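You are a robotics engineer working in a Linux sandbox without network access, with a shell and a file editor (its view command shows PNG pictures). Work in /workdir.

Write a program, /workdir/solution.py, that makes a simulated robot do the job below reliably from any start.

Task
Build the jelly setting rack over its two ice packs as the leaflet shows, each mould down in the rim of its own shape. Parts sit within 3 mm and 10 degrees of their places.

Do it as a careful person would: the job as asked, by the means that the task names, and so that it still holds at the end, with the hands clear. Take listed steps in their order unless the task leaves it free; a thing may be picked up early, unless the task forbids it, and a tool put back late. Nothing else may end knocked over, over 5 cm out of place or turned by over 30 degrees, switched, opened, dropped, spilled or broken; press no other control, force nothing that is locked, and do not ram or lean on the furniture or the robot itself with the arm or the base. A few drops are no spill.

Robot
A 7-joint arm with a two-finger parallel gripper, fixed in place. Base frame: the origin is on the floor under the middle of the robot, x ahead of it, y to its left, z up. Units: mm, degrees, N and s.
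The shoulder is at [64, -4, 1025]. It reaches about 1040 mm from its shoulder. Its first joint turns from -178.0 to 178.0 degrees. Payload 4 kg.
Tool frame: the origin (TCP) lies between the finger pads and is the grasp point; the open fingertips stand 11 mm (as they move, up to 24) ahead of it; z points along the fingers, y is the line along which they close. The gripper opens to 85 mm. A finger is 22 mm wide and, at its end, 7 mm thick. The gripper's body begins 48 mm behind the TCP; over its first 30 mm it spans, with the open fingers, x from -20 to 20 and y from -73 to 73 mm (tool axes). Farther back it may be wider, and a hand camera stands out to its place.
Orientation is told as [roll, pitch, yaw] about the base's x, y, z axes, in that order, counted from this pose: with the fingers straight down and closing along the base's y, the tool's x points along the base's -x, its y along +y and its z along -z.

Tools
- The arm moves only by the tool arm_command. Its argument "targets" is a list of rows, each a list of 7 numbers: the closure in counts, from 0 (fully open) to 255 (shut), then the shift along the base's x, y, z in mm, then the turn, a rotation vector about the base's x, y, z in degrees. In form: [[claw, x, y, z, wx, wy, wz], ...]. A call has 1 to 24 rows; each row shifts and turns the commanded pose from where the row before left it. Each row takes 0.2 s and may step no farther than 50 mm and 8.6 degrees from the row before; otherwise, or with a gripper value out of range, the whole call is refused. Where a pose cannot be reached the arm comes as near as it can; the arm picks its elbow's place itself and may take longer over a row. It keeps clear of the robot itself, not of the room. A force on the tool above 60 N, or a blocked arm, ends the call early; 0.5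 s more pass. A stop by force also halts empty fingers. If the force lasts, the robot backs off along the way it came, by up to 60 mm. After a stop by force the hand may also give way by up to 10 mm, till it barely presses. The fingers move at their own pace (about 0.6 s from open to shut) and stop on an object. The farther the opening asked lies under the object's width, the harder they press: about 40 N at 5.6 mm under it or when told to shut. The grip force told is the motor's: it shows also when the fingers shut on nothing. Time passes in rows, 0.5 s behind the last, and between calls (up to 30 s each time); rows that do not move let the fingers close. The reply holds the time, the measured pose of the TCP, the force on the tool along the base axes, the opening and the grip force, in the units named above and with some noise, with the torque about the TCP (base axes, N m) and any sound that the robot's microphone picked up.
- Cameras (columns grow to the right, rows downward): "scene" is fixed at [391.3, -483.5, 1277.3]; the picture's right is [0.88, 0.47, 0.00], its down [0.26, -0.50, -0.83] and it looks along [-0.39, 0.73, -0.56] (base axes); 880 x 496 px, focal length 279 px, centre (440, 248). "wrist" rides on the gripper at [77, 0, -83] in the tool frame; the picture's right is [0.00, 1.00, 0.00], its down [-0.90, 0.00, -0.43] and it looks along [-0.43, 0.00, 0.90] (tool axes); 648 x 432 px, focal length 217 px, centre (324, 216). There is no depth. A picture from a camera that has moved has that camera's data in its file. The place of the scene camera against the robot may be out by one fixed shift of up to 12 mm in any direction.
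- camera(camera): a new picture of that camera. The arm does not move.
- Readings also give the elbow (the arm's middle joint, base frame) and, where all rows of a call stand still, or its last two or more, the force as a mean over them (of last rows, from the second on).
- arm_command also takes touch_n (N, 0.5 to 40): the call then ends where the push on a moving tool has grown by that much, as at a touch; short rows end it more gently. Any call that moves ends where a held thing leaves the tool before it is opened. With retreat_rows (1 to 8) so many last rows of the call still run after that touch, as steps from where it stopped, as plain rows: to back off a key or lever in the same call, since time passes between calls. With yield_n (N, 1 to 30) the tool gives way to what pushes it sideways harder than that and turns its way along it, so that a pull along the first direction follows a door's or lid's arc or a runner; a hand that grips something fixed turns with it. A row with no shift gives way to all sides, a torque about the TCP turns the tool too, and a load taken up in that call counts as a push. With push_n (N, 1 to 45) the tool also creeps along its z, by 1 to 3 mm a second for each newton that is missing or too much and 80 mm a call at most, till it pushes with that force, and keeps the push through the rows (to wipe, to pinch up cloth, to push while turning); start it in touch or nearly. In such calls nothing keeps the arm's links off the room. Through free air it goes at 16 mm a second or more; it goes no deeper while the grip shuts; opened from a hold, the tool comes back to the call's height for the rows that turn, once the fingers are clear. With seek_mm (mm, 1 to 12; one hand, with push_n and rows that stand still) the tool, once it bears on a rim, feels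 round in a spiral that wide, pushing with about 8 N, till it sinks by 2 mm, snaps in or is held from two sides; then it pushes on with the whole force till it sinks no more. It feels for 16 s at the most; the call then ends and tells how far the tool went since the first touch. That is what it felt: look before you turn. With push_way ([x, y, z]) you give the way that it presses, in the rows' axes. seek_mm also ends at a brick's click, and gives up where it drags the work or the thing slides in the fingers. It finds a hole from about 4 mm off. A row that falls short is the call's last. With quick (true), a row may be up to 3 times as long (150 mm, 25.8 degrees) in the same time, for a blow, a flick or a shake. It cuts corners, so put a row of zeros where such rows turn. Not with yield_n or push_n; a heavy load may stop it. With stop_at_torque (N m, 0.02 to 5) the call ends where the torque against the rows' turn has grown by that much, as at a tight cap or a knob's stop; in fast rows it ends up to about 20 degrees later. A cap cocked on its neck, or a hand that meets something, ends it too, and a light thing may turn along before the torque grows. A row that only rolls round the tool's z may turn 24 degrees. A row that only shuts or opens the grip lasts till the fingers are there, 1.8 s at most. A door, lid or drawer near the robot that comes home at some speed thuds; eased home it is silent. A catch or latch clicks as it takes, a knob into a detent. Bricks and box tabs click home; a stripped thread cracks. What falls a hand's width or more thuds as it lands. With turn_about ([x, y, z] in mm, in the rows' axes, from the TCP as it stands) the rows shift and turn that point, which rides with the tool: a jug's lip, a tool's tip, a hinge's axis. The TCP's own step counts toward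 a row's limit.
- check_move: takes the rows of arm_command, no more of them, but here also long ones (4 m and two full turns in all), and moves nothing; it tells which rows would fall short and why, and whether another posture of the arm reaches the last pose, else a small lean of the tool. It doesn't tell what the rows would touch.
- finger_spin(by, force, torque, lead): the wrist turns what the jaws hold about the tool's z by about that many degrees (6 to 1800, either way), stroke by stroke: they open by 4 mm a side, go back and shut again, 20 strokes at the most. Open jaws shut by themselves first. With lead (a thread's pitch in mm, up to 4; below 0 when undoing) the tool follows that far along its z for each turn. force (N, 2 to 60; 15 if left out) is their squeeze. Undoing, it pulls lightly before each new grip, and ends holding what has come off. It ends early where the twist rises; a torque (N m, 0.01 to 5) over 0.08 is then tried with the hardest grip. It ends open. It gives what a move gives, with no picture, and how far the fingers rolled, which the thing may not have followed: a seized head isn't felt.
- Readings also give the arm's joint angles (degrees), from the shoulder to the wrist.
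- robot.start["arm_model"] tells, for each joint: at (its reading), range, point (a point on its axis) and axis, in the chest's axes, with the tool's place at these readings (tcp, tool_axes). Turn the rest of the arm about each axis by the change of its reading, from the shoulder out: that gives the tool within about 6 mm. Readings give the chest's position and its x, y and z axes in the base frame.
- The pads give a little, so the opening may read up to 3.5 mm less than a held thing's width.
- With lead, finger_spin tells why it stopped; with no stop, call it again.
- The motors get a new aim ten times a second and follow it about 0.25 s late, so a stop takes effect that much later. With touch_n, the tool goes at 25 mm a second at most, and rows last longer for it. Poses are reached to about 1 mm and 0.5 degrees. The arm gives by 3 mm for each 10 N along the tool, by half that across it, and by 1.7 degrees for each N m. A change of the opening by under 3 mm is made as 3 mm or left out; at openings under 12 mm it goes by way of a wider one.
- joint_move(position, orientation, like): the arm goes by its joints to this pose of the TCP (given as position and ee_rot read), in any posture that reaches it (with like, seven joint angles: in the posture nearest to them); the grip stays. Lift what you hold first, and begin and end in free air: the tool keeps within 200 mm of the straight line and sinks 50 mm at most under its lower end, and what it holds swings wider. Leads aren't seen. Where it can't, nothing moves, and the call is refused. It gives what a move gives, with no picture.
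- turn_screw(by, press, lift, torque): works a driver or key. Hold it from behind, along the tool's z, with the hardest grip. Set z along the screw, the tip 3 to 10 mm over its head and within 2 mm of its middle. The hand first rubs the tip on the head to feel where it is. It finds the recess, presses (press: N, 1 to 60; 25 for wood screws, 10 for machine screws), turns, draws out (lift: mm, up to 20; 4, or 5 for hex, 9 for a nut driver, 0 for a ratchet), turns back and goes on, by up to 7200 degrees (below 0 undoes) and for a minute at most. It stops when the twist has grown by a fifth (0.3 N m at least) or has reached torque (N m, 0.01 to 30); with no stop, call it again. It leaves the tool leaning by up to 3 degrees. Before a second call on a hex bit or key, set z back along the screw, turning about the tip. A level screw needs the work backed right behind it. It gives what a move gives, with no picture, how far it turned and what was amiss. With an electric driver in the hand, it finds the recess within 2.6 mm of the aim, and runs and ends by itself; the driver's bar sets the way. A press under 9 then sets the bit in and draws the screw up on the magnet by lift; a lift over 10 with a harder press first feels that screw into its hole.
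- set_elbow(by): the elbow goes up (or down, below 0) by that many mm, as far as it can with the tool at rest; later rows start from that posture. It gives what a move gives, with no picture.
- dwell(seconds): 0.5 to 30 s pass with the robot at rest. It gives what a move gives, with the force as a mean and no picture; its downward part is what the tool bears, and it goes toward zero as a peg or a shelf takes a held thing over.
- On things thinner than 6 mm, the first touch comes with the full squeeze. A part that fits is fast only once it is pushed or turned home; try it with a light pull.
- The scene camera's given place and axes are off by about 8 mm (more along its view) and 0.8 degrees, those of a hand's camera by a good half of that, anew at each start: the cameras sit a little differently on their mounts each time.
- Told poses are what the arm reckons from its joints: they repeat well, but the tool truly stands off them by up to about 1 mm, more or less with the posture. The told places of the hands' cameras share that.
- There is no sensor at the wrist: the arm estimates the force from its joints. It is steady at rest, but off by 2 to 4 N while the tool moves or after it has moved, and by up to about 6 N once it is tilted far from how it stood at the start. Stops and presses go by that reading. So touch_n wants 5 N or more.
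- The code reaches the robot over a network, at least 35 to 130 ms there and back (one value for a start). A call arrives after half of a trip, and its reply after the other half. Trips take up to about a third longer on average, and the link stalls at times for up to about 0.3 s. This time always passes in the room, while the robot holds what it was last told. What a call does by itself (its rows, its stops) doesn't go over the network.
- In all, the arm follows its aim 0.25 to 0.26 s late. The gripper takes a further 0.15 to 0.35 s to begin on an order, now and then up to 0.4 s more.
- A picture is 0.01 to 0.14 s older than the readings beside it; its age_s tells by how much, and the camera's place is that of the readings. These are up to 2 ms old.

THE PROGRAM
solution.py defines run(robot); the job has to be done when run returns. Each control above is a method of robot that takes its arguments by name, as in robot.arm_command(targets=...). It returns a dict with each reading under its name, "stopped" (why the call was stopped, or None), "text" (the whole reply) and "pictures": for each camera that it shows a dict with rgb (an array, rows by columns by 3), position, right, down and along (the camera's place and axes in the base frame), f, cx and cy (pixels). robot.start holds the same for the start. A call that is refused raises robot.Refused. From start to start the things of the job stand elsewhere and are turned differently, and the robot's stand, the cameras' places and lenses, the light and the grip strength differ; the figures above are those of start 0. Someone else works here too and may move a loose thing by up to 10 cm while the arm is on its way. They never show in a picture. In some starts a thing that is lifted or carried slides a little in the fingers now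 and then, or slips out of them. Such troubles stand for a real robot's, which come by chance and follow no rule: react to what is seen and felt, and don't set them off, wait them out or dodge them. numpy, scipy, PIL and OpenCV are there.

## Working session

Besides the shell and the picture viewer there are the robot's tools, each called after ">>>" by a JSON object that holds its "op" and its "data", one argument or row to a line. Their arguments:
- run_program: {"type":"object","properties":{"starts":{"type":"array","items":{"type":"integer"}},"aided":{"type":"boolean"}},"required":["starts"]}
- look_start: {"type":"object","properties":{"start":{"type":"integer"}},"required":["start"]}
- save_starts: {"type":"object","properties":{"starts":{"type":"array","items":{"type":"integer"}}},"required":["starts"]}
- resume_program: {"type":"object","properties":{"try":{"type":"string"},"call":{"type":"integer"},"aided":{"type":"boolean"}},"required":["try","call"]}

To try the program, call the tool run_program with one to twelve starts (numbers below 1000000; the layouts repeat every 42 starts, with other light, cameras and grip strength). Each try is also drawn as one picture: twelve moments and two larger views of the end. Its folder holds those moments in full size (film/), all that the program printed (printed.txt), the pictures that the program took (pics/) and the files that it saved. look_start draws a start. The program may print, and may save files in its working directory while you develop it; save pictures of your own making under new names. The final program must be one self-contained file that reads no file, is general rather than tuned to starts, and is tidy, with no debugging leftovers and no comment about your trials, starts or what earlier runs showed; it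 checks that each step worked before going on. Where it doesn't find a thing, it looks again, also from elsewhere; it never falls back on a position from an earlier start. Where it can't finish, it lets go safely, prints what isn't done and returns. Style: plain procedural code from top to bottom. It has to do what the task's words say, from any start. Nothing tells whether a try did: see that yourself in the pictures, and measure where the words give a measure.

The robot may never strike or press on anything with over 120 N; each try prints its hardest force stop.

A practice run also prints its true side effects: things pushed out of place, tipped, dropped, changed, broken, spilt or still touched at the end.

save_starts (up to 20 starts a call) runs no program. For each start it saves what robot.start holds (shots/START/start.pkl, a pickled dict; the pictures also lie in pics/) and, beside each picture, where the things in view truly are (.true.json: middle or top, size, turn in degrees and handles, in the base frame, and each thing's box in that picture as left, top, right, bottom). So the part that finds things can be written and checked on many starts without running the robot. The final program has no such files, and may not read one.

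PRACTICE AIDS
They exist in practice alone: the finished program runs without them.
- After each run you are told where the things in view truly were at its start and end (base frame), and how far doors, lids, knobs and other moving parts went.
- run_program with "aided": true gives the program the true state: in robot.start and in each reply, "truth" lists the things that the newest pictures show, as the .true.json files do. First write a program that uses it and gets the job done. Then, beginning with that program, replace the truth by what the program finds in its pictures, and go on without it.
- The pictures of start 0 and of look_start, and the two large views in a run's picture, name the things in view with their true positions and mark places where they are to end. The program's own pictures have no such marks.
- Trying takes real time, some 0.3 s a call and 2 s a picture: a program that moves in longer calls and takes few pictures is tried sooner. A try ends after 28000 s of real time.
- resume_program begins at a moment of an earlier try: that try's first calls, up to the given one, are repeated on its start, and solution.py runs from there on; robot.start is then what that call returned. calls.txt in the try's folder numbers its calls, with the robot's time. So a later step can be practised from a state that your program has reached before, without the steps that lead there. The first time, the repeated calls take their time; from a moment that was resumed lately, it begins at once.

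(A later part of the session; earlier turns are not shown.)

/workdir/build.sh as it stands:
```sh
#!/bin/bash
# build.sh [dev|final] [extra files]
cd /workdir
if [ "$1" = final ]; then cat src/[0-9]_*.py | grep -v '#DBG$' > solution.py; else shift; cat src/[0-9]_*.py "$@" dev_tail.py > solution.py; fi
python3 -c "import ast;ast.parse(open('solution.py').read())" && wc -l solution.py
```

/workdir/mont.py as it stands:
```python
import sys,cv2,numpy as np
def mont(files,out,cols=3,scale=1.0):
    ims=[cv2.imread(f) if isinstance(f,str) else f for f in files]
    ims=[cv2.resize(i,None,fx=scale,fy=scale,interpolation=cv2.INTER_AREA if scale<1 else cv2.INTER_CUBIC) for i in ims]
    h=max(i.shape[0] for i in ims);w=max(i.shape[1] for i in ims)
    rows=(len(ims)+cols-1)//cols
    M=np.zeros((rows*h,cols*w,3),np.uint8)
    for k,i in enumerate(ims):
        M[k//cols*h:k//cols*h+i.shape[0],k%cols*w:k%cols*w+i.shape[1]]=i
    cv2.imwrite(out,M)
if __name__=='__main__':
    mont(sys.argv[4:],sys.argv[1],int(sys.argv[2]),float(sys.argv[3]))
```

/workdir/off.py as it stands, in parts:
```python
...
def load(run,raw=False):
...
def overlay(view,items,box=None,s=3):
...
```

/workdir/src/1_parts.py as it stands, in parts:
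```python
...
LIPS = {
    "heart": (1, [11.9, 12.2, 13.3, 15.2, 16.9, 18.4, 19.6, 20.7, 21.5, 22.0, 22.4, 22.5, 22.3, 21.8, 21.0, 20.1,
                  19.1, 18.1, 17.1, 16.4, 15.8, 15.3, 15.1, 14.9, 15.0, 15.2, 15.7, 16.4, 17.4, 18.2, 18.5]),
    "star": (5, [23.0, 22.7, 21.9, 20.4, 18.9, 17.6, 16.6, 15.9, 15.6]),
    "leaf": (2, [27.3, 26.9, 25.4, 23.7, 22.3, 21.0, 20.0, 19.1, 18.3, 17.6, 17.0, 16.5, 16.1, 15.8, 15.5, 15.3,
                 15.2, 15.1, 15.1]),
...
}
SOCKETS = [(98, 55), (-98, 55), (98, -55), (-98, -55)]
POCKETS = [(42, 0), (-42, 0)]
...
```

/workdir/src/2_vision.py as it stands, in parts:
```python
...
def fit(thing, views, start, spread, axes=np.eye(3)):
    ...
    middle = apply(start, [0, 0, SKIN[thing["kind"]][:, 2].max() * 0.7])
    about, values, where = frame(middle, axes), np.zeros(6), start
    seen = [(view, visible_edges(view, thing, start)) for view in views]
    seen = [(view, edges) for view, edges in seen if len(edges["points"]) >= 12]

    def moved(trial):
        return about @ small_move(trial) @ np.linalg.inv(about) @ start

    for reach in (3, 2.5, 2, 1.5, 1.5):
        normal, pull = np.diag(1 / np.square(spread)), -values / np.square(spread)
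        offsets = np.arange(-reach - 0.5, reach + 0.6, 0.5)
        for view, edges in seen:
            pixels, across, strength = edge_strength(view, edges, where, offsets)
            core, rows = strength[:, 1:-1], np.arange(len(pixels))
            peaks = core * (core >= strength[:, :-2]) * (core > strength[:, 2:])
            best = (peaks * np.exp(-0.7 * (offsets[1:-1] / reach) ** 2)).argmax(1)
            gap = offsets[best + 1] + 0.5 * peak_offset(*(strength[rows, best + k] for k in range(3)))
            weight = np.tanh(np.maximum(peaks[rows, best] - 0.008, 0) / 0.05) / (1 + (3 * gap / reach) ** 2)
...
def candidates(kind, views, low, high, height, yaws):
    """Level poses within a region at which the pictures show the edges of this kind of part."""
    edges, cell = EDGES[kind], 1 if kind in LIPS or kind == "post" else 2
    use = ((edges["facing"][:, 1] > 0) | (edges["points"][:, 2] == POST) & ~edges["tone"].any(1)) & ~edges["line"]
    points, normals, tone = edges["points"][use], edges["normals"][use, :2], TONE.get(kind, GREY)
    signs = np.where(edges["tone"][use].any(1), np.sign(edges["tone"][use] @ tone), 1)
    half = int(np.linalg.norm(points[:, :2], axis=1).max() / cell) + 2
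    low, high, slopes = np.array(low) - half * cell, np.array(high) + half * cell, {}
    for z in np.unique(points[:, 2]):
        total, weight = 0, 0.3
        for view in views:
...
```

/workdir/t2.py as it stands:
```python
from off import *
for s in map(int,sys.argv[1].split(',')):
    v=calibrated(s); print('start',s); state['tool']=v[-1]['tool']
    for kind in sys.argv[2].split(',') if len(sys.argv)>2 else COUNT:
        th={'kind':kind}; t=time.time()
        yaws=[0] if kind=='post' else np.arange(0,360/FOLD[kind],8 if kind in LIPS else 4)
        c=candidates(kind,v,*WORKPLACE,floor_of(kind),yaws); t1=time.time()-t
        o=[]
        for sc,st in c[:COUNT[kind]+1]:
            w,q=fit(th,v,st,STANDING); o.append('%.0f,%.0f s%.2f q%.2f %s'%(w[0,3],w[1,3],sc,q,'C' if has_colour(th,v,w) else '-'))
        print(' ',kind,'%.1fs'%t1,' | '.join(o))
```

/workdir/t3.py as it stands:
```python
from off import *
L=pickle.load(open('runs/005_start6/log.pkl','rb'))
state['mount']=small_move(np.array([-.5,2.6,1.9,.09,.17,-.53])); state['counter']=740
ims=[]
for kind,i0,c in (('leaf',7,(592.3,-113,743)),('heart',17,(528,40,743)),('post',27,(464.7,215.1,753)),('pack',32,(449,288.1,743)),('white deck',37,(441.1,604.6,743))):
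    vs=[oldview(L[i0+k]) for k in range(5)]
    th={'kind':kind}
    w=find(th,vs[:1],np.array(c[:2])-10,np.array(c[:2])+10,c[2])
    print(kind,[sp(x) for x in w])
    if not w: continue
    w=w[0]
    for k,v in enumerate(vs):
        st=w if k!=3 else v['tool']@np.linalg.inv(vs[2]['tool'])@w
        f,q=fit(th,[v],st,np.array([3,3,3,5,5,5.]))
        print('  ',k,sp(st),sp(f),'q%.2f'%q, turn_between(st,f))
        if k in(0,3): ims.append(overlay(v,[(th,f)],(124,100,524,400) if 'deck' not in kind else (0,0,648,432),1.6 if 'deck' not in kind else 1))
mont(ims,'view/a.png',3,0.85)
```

```bash
cd /workdir && python3 - <<'E'
s=open('src/2_vision.py').read()
s=s.replace("    for reach in (3, 2.5, 2, 1.5, 1.5):\n","    for reach in (3, 2.5, 2, 1.5, 1.5) if thing[\"kind\"] in SMALL else (8, 6, 4, 3, 2, 1.5, 1.5):\n")
s=s.replace('1 if kind in LIPS or kind == "post" else 2','1 if kind in SMALL else 2')
open('src/2_vision.py','w').write(s)
p=open('src/1_parts.py').read()
p=p.replace('SOCKETS = [','SMALL = [*LIPS, "post"]\nSOCKETS = [')
open('src/1_parts.py','w').write(p)
E
python3 t2.py 16,7,1 "pan,white deck,teal deck,pack"; python3 t3.py | grep -A5 pack; ./build.sh dev
```

```text
start 16
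  pan 3.0s 692,180 s0.45 q0.83 C | 717,183 s0.30 q0.34 C
  white deck 3.4s 573,465 s0.59 q0.74 C | 728,464 s0.53 q0.33 -
  teal deck 3.3s 728,464 s0.50 q0.82 C | 573,465 s0.25 q0.31 -
  pack 2.8s 513,183 s0.42 q0.94 C | 509,259 s0.41 q0.97 C | 697,-144 s0.26 q0.21 -
start 7
  pan 2.4s 701,217 s0.35 q0.74 C | 740,-108 s0.31 q-0.04 -
  white deck 3.2s 572,517 s0.70 q0.64 C | 727,526 s0.65 q0.29 -
  teal deck 3.3s 727,526 s0.54 q0.68 C | 572,517 s0.28 q0.24 -
  pack 2.9s 530,232 s0.40 q0.89 C | 530,308 s0.40 q0.94 C | 701,-94 s0.26 q0.22 -
start 1
  pan 2.5s 536,264 s0.39 q0.89 C | 561,266 s0.30 q0.31 C
  white deck 3.4s 438,616 s0.63 q0.66 C | 593,603 s0.60 q0.31 -
  teal deck 3.4s 593,603 s0.51 q0.71 C | 438,616 s0.22 q0.30 -
  pack 2.9s 381,357 s0.41 q0.94 C | 380,281 s0.37 q0.94 C | 537,-41 s0.26 q0.20 -
pack ['(448.7 288.3 742.1 y86.6 t0.0)']
   0 (448.7 288.3 742.1 y86.6 t0.0) (448.6 288.2 741.8 y86.6 t0.2) q0.95 [-0.13  0.17  0.01]
   1 (448.7 288.3 742.1 y86.6 t0.0) (448.2 288.1 741.9 y86.6 t0.7) q0.95 [ 0.1   0.65 -0.05]
   2 (448.7 288.3 742.1 y86.6 t0.0) (448.2 288.3 741.9 y86.5 t0.7) q0.95 [ 0.16  0.69 -0.09]
   3 (449.0 288.0 792.6 y86.6 t0.0) (448.5 288.1 792.1 y86.6 t0.6) q0.94 [ 0.1   0.56 -0.07]
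   4 (448.7 288.3 742.1 y86.6 t0.0) (448.8 288.5 741.9 y86.5 t0.7) q0.95 [ 0.27  0.7  -0.13]
1089 solution.py
```

>>> {"op": "run_program", "data": {
  "starts": [3]
}}

```text
start 3: the program ran to its end; ended at 347 s after 187 calls; force stops 0; side effects: none; picture: runs/007_start3/film.png
truly, at the start (base frame, mm): ice pan middle [671.0, 285.0, 759.0], turned -99.0 degrees; flat ice pack middle [493.0, 363.0, 753.0], turned -91.0 degrees; flat ice pack middle [491.0, 287.0, 753.0], turned -91.0 degrees; mould deck middle [526.0, 580.0, 761.0], turned -93.0 degrees; deep heart mould middle [566.0, 12.0, 755.0], turned -84.0 degrees; deep heart mould middle [492.0, 4.0, 755.0], turned -84.0 degrees; deep star mould middle [509.0, -145.0, 755.0], turned -84.0 degrees; deep star mould middle [641.0, 20.0, 755.0], turned -84.0 degrees; deep leaf mould middle [656.0, -129.0, 755.0], turned -84.0 degrees; deep leaf mould middle [582.0, -137.0, 755.0], turned -84.0 degrees; mould deck middle [681.0, 572.0, 761.0], turned -93.0 degrees; deep square mould middle [722.0, -46.0, 755.0], turned -84.0 degrees; deep square mould middle [648.0, -54.0, 755.0], turned -84.0 degrees; deep triangle mould middle [503.0, -70.0, 755.0], turned -84.0 degrees; deep triangle mould middle [718.0, 29.0, 755.0], turned -84.0 degrees; deep hexagon mould middle [573.0, -62.0, 755.0], turned -84.0 degrees
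truly, at the end (base frame, mm): ice pan middle [671.0, 285.0, 759.0], turned -99.0 degrees; mould deck middle [672.0, 285.0, 786.0], turned -99.0 degrees; deep heart mould middle [718.0, 336.0, 783.0], turned -100.0 degrees; deep heart mould middle [626.0, 233.0, 783.0], turned 81.0 degrees; deep star mould middle [637.0, 291.0, 783.0], turned -63.0 degrees; deep star mould middle [710.0, 278.0, 783.0], turned -99.0 degrees; deep leaf mould middle [644.0, 347.0, 783.0], turned -99.0 degrees; deep leaf mould middle [698.0, 221.0, 783.0], turned -99.0 degrees; mould deck middle [681.0, 572.0, 761.0], turned -93.0 degrees; deep square mould middle [722.0, -46.0, 755.0], turned -84.0 degrees; deep square mould middle [648.0, -54.0, 755.0], turned -84.0 degrees; deep triangle mould middle [503.0, -70.0, 755.0], turned -84.0 degrees; deep triangle mould middle [718.0, 29.0, 755.0], turned -84.0 degrees; deep hexagon mould middle [573.0, -62.0, 755.0], turned -84.0 degrees; deep hexagon mould middle [731.0, -120.0, 755.0], turned -84.0 degrees; rack leg middle [470.0, 214.0, 778.0], turned -91.0 degrees
.2) -> (623.8 233.1 768.9 y170.6 t0.8) q 0.94 [37]
    refit white deck (670.6 284.9 767.9 y81.0 t0.0) -> (671.0 285.6 768.3 y81.1 t0.0) q 0.78 [37]
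  CHECK heart [ 0.2  1.2 -2.3] turn -0.5 tilt 0.8 False False
STEP post (740.3 373.1 778.0 y81.0 t0.0)
  plan post cost 0.6 width 18.0 open 32.0
    travel [506.2 173.3 844.3] [30. 15.  0.] reach 416 miss 0.6 [4.5, 31.4, -20.4, 112.2, 19.4, 24.3, -7.7]
    refit post (508.6 174.7 754.2 y-0.1 t0.1) -> (508.9 172.4 755.3 y-0.3 t0.1) q 0.67 [38]
    refit post (509.6 217.5 754.4 y0.3 t0.1) -> (510.0 213.1 755.3 y-3.7 t0.1) q 0.75 [38]
  plan post cost 0.3 width 18.0 open 32.0
    travel [465.5 173.  843.2] [30. 15. -0.] reach 380 miss 0.7 [7.8, 27.7, -18.5, 119.2, 20.0, 20.6, -11.2]
    refit post (467.8 174.3 753.1 y-0.1 t0.0) -> (468.5 172.9 754.4 y7.9 t0.0) q 0.64 [39]
    refit post (510.0 213.1 755.3 y-3.7 t0.1) -> (509.0 213.1 756.6 y-3.7 t0.1) q 0.81 [39]
    refit post (508.9 172.4 755.3 y-0.3 t0.1) -> (508.1 172.8 756.6 y-4.4 t0.1) q 0.83 [39]
    refit post (470.1 218.3 754.3 y0.0 t0.0) -> (470.1 213.9 756.0 y-4.0 t0.1) q 0.75 [39]
  plan post cost 0.3 width 18.0 open 32.0
    travel [466.3 171.2 844.5] [38. 15.  0.] reach 383 miss 0.8 [0.0, 29.1, -25.9, 118.8, 22.6, 21.1, -3.8]
    refit post (468.5 172.9 754.4 y7.9 t0.0) -> (469.0 173.1 755.3 y7.8 t0.1) q 0.68 [40]
    refit post (509.0 213.1 756.6 y-3.7 t0.1) -> (509.1 213.2 757.0 y-3.7 t0.0) q 0.83 [40]
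    refit post (508.1 172.8 756.6 y-4.4 t0.1) -> (508.1 173.0 757.3 y-4.4 t0.1) q 0.84 [40]
    refit post (470.1 213.9 756.0 y-4.0 t0.1) -> (470.4 213.9 756.7 y-12.0 t0.1) q 0.84 [40]
    gripped left -0.4 width 18.2
    travel [737.8 372.1 845. ] [21. 15. -0.] reach 706 miss 0.7 [25.4, 67.2, -17.3, 32.5, 20.0, 67.3, -14.6]
    held post firm [-0.6 -0.2 -0.0 | -0.1 -0.5 -0.4] q 0.31 slid [-2.6 -0.6 2.5 | -0.3 -3.4 1.7] q 0.54 41
    refit white deck (670.6 284.9 767.9 y81.0 t0.0) -> (670.9 285.7 767.1 y81.0 t0.0) q 0.78 [41]
    lowered left 0.5 [0.1 0.2 0.5] [-0.1  0.  -0. ]
    refit post (740.6 373.9 777.6 y-9.0 t0.1) -> (743.4 375.0 779.6 y-17.0 t1.9) q 0.73 [42]
    refit white deck (670.9 285.7 767.1 y81.0 t0.0) -> (674.3 285.7 766.6 y79.2 t0.0) q 0.35 [42]
  CHECK post [2.6 3.9 3. ] turn 0.0 tilt 1.9 False False
Trying again: the post does not sit in its place.
Not done: no recovery yet.
    travel [567.7 278.1 934.1] [10. 20.  0.] reach 520 miss 0.8 [24.2, 31.0, -12.8, 90.9, 22.1, 42.2, -38.5]
real seconds 263.1474287509918 cpu 56.610253656
```

```bash
cd /workdir && grep -v "refit \(heart\|star\|leaf\|square\|hexagon\|triangle\)" runs/007_start3/printed.txt | sed -n '9,400p' | grep -v "found" | cut -c1-170 | head -110
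```

```text
calibrated [ 0.26594417 -1.42984116 -4.69495108] 740.0357599384124
STEP pack (676.6 327.5 742.5 y81.3 t0.2)
  plan pack cost 0.5 width 50.0 open 64.0
    travel [490.3 287.7 808.5] [-1.  0. -0.] reach 526 miss 0.6 [25.8, 44.0, -12.9, 89.5, 12.1, 47.7, -44.6]
    refit pack (490.3 287.7 742.8 y88.8 t0.1) -> (490.0 287.6 742.9 y88.7 t0.1) q 0.95 [8]
    refit post (508.8 215.2 752.6 y-0.1 t0.0) -> (509.7 216.5 754.6 y0.2 t0.1) q 0.79 [8]
    refit post (507.8 173.3 753.0 y-0.1 t0.1) -> (508.6 174.7 754.2 y-0.1 t0.1) q 0.75 [8]
    gripped left 0.5 width 50.2
    travel [676.9 327.6 792.7] [-9.  0. -0.] reach 703 miss 2.1 [25.5, 69.2, -10.2, 34.7, 10.3, 76.3, -40.6]
    held pack firm [-1.0 -0.0 1.8 | -0.0 -0.8 0.2] q 0.95 slid [-2.2 0.1 3.0 | -0.1 -1.7 0.3] q 0.93 9
    refit pan (670.3 286.0 739.6 y81.3 t0.2) -> (669.7 285.8 738.8 y81.4 t0.1) q 0.86 [9]
    lowered left 1.9 [0.5 0.  1.9] [0.2 0.1 0.1]
    refit pack (676.5 327.4 743.6 y81.5 t0.2) -> (675.9 328.5 742.3 y81.4 t0.2) q 0.86 [10]
    refit pan (669.7 285.8 738.8 y81.4 t0.1) -> (670.2 286.3 739.6 y81.3 t0.1) q 0.92 [10]
  CHECK pack [ 0.5  0.7 -0.2] turn 0.1 tilt 0.2 False False
STEP pack (663.4 244.3 741.9 y81.4 t0.1)
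  plan pack cost 0.0 width 50.0 open 64.0
    travel [492.  363.5 808.8] [-1.  0. -0.] reach 572 miss 0.3 [33.1, 49.0, -12.7, 78.4, 11.7, 53.9, -49.8]
    refit pack (492.0 363.4 743.0 y88.8 t0.1) -> (491.8 363.5 743.0 y88.6 t0.0) q 0.95 [11]
    refit post (509.7 216.5 754.6 y0.2 t0.1) -> (509.6 217.5 754.4 y0.3 t0.1) q 0.79 [11]
    refit post (468.9 215.9 752.5 y-0.0 t0.0) -> (470.1 218.3 754.3 y0.0 t0.0) q 0.81 [11]
    gripped left -0.0 width 50.2
    travel [663.9 245.3 794.2] [-8.  0.  0.] reach 656 miss 0.8 [17.7, 61.0, -11.4, 53.7, 11.0, 66.2, -36.1]
    held pack firm [-0.3 -1.5 1.0 | -0.1 -0.7 -0.2] q 0.93 slid [-1.2 -1.4 2.0 | -0.6 -1.3 -0.5] q 0.92 12
    refit pan (669.7 285.8 738.8 y81.4 t0.1) -> (670.2 286.0 739.2 y81.4 t0.1) q 0.70 [12]
    lowered left 2.0 [ 0.2 -0.3  2. ] [0.1 0.3 0.1]
    refit pack (663.9 244.2 744.3 y81.4 t0.4) -> (663.3 244.5 742.3 y81.6 t0.2) q 0.89 [13]
    refit pan (670.2 286.0 739.2 y81.4 t0.1) -> (670.3 286.0 739.1 y81.4 t0.1) q 0.84 [13]
  CHECK pack [-0.   0.7  0.2] turn 0.2 tilt 0.2 False False
STEP white deck (670.2 286.0 767.2 y81.4 t0.1)
  plan white deck cost 0.8 width 8.0 open 22.0
    travel [525.1 577.7 822. ] [87. 10.  0.] reach 706 miss 0.5 [41.6, 70.0, -30.1, 32.9, 23.4, 72.2, 30.7]
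    refit white deck (525.2 580.1 743.2 y87.1 t0.0) -> (524.9 580.0 743.4 y87.2 t0.1) q 0.66 [14]
    gripped left -1.0 width 7.9
    travel [537.  304.1 866.3] [81. 10.  0.] reach 554 miss 0.6 [8.6, 45.7, -35.2, 82.2, 21.1, 53.2, 35.7]
    held white deck firm [0.2 0.3 0.6 | 0.2 -0.1 0.2] q 0.64 slid [0.2 0.4 0.6 | 0.4 -0.1 0.2] q 0.65 15
    refit pan (670.2 286.0 739.2 y81.4 t0.1) -> (670.4 285.9 739.4 y81.3 t0.0) q 0.91 [15]
    travel [670.1 283.4 822.9] [81. 10.  0.] reach 653 miss 1.3 [8.0, 61.9, -34.1, 55.0, 23.8, 63.7, 47.4]
    held white deck firm [0.4 0.5 -0.4 | 0.0 -0.2 -0.1] q 0.45 slid [0.6 0.8 -2.0 | -0.8 -0.5 -0.3] q 0.57 16
    lowered left 2.5 [0.8 0.5 2.5] [-0.5 -0.4 -0. ]
    refit white deck (671.4 286.1 769.8 y81.2 t0.7) -> (670.4 285.8 768.0 y81.0 t0.2) q 0.71 [17]
    refit pan (670.4 285.9 739.4 y81.3 t0.0) -> (669.9 286.1 739.5 y81.4 t0.0) q 0.72 [17]
  CHECK white deck [-0.3 -0.5  0.5] turn -0.4 tilt 0.2 False False
STEP star (707.2 280.0 770.9 y-9.0 t0.2)
  plan star cost 0.7 width 44.5 open 58.5
    travel [638.9  19.5 815.9] [24.  5. -0.] reach 563 miss 0.6 [-9.6, 48.2, -18.7, 80.5, 15.7, 49.1, 12.1]
    gripped left 0.4 width 43.9
    travel [707.6 278.8 821.3] [ 9.  5. -0.] reach 689 miss 2.4 [20.7, 64.1, -10.1, 41.0, 11.0, 70.8, -18.9]
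    held star firm [-0.6 -0.8 0.3 | 0.1 -0.2 -0.3] q 0.92 slid [-0.9 -0.9 0.5 | 0.4 -0.4 -0.2] q 0.92 19
    refit white deck (670.4 285.8 768.0 y81.0 t0.2) -> (670.3 285.8 767.2 y80.8 t0.0) q 0.57 [19]
    lowered left 0.2 [ 0.2 -0.5  0.2] [0.  0.1 0. ]
    refit white deck (670.3 285.8 767.2 y80.8 t0.0) -> (670.5 285.9 767.5 y80.9 t0.0) q 0.55 [20]
  CHECK star [-0.5 -0.3 -0.5] turn -0.1 tilt 0.4 False False
STEP star (633.5 291.7 770.2 y170.8 t0.0)
  plan star cost 0.3 width 44.5 open 58.5
    travel [ 506.3 -142.3  816.1] [-12.   5.   0.] reach 453 miss 0.8 [-24.4, 35.8, -9.0, 105.6, 8.7, 34.0, -1.5]
    gripped left -0.5 width 43.9
    travel [632.9 293.2 820.1] [ 9.  5. -0.] reach 628 miss 0.6 [22.7, 54.7, -11.1, 63.0, 12.5, 58.9, -26.4]
    held star firm [0.1 -0.2 0.3 | 0.1 -0.2 0.5] q 0.94 slid [-0.1 -0.3 0.4 | 0.2 -0.4 0.7] q 0.94 22
    refit white deck (670.3 285.8 767.2 y80.8 t0.0) -> (670.5 285.6 767.8 y81.0 t0.1) q 0.67 [22]
    lowered left 0.1 [ 0.  -0.1  0.1] [ 0.1 -0.2 -0.2]
    refit white deck (670.5 285.6 767.8 y81.0 t0.1) -> (670.6 285.9 768.0 y81.0 t0.1) q 0.71 [23]
  CHECK star [ 0.1 -0.2 -0.2] turn 0.3 tilt 0.2 False False
STEP leaf (697.9 222.5 770.8 y-69.0 t0.1)
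  plan leaf cost 0.9 width 32.2 open 46.2
    travel [ 580.7 -134.9  817.9] [-54.   5.   0.] reach 527 miss 0.7 [-10.4, 42.2, 4.0, 89.6, 0.5, 44.5, -40.5]
    gripped left -0.1 width 31.4
    travel [697.5 223.7 822.8] [-69.   5.  -0.] reach 685 miss 0.7 [25.1, 62.9, 11.2, 43.2, -5.0, 74.6, -87.7]
    held leaf firm [-0.5 -0.2 -0.3 | 0.0 -0.2 0.8] q 0.51 slid [-7.1 -0.0 2.5 | -0.5 -14.2 -1.4] q 0.72 25
    refit white deck (670.5 285.6 767.8 y81.0 t0.1) -> (670.8 285.8 767.6 y81.0 t0.0) q 0.79 [25]
    travel [696.4 226.3 825.9] [-71.  20.   1.] reach 686 miss 0.9 [34.4, 64.4, 19.0, 43.3, 2.8, 75.0, -97.7]
    held leaf firm [0.0 -0.2 -0.5 | -0.0 -0.2 0.2] q 0.75 slid [0.2 -0.4 -3.0 | 0.7 3.3 1.6] q 0.84 26
    refit white deck (670.8 285.8 767.6 y81.0 t0.0) -> (670.9 285.8 767.8 y81.0 t0.0) q 0.86 [26]
    lowered left -1.2 [ 0.3 -0.4 -1.2] [ 0.1  0.  -0.3]
    refit white deck (670.9 285.8 767.8 y81.0 t0.0) -> (670.6 285.9 767.8 y81.1 t0.0) q 0.73 [27]
  CHECK leaf [ 1.3 -1.1 -1.4] turn -1.7 tilt 2.8 False False
STEP leaf (643.5 348.9 770.8 y111.0 t0.0)
  plan leaf cost 0.6 width 32.2 open 46.2
    travel [ 655.5 -126.6  817.6] [-54.   5.  -0.] reach 598 miss 0.5 [-8.2, 50.1, 4.3, 72.3, 0.2, 53.8, -42.9]
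    gripped left 0.4 width 31.7
    travel [643.1 350.2 822.9] [-69.   5.  -0.] reach 694 miss 1.0 [36.4, 64.5, 11.0, 39.6, -5.1, 77.4, -99.3]
    held leaf firm [-0.3 -0.5 0.4 | -0.0 0.0 -0.4] q 0.66 slid [-3.8 -0.4 1.8 | 0.5 -4.9 -1.9] q 0.77 29
    refit white deck (670.9 285.8 767.8 y81.0 t0.0) -> (670.9 285.8 767.8 y80.9 t0.0) q 0.42 [29]
    travel [643.2 349.7 825.3] [-71.  10.  -0.] reach 703 miss 0.8 [38.6, 66.4, 13.6, 35.6, -3.1, 81.2, -103.4]
    held leaf firm [-0.2 -0.5 0.7 | 0.0 0.4 1.1] q 0.75 slid [-0.6 0.6 1.0 | -2.1 -6.9 0.7] q 0.82 30
    refit white deck (670.9 285.8 767.8 y80.9 t0.0) -> (670.8 285.9 767.9 y80.9 t0.0) q 0.47 [30]
    lowered left -1.1 [-0.6  0.4 -1.1] [0.1 0.1 0.1]
    refit white deck (670.8 285.9 767.9 y80.9 t0.0) -> (671.0 285.2 767.9 y80.9 t0.0) q 0.55 [31]
  CHECK leaf [-0.   0.5 -1. ] turn 0.2 tilt 1.7 False False
STEP heart (717.8 337.1 770.9 y-9.1 t0.0)
  plan heart cost 1.5 width 39.0 open 53.0
    travel [568.5   9.9 817.6] [51. 10. -0.] reach 486 miss 0.6 [-23.4, 43.0, -31.1, 98.3, 21.3, 38.2, 35.7]
    gripped left 0.2 width 38.3
    travel [717.8 333.3 823.2] [36. 10. -0.] reach 690 miss 1.9 [20.7, 65.3, -18.6, 40.4, 17.2, 65.6, 2.8]
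    held heart firm [-0.9 0.5 0.4 | -0.0 0.2 -0.4] q 0.45 slid [-3.4 0.3 1.5 | -1.7 -2.4 2.5] q 0.70 33
    refit white deck (670.8 285.9 767.9 y80.9 t0.0) -> (670.5 285.2 766.8 y80.9 t0.0) q 0.75 [33]
    lowered left -1.9 [-0.1 -0.1 -1.9] [-0.  -0.1  0.1]
    refit white deck (670.5 285.2 766.8 y80.9 t0.0) -> (670.6 285.7 766.9 y80.9 t0.0) q 0.77 [34]
  CHECK heart [-0.  -0.8 -0.7] turn -0.8 tilt 1.0 False False
STEP heart (623.5 234.0 769.8 y170.9 t0.0)
  plan heart cost 0.9 width 36.4 open 50.4
    travel [491.6   5.9 817.4] [-84.   5.   0.] reach 441 miss 0.4 [12.8, 34.2, 12.7, 108.4, -4.1, 37.6, -82.8]
    gripped left -0.5 width 36.0
    travel [624.9 232.6 820.7] [81.  5. -0.] reach 606 miss 0.6 [3.5, 56.3, -36.1, 69.1, 29.5, 60.6, 41.3]
    held heart firm [0.2 -0.1 1.1 | -0.0 0.3 -0.2] q 0.89 slid [-0.0 0.1 1.4 | -0.4 0.2 -0.5] q 0.90 36
    refit white deck (670.5 285.2 766.8 y80.9 t0.0) -> (670.6 284.9 767.9 y81.0 t0.0) q 0.60 [36]
    lowered left -0.7 [-0.2 -0.8 -0.7] [ 0.1 -0.  -0.2]
    refit white deck (670.6 284.9 767.9 y81.0 t0.0) -> (671.0 285.6 768.3 y81.1 t0.0) q 0.78 [37]
  CHECK heart [ 0.2  1.2 -2.3] turn -0.5 tilt 0.8 False False
STEP post (740.3 373.1 778.0 y81.0 t0.0)
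```

```bash
cd /workdir && cat > show.py <<'E'
from off import *
V=load(sys.argv[1]); ims=[]
box=tuple(map(int,sys.argv[3].split(','))) if len(sys.argv)>3 else (0,0,648,432)
s=float(sys.argv[4]) if len(sys.argv)>4 else 1
for i in map(int,sys.argv[2].split(',')): ims.append(overlay(V[i],[],box,s))
mont(ims,'view/a.png',int(sys.argv[5]) if len(sys.argv)>5 else 2,1)
E
python3 show.py 007_start3 37,40,41,42 74,60,574,400 1.5
```

```text
(no output)
```

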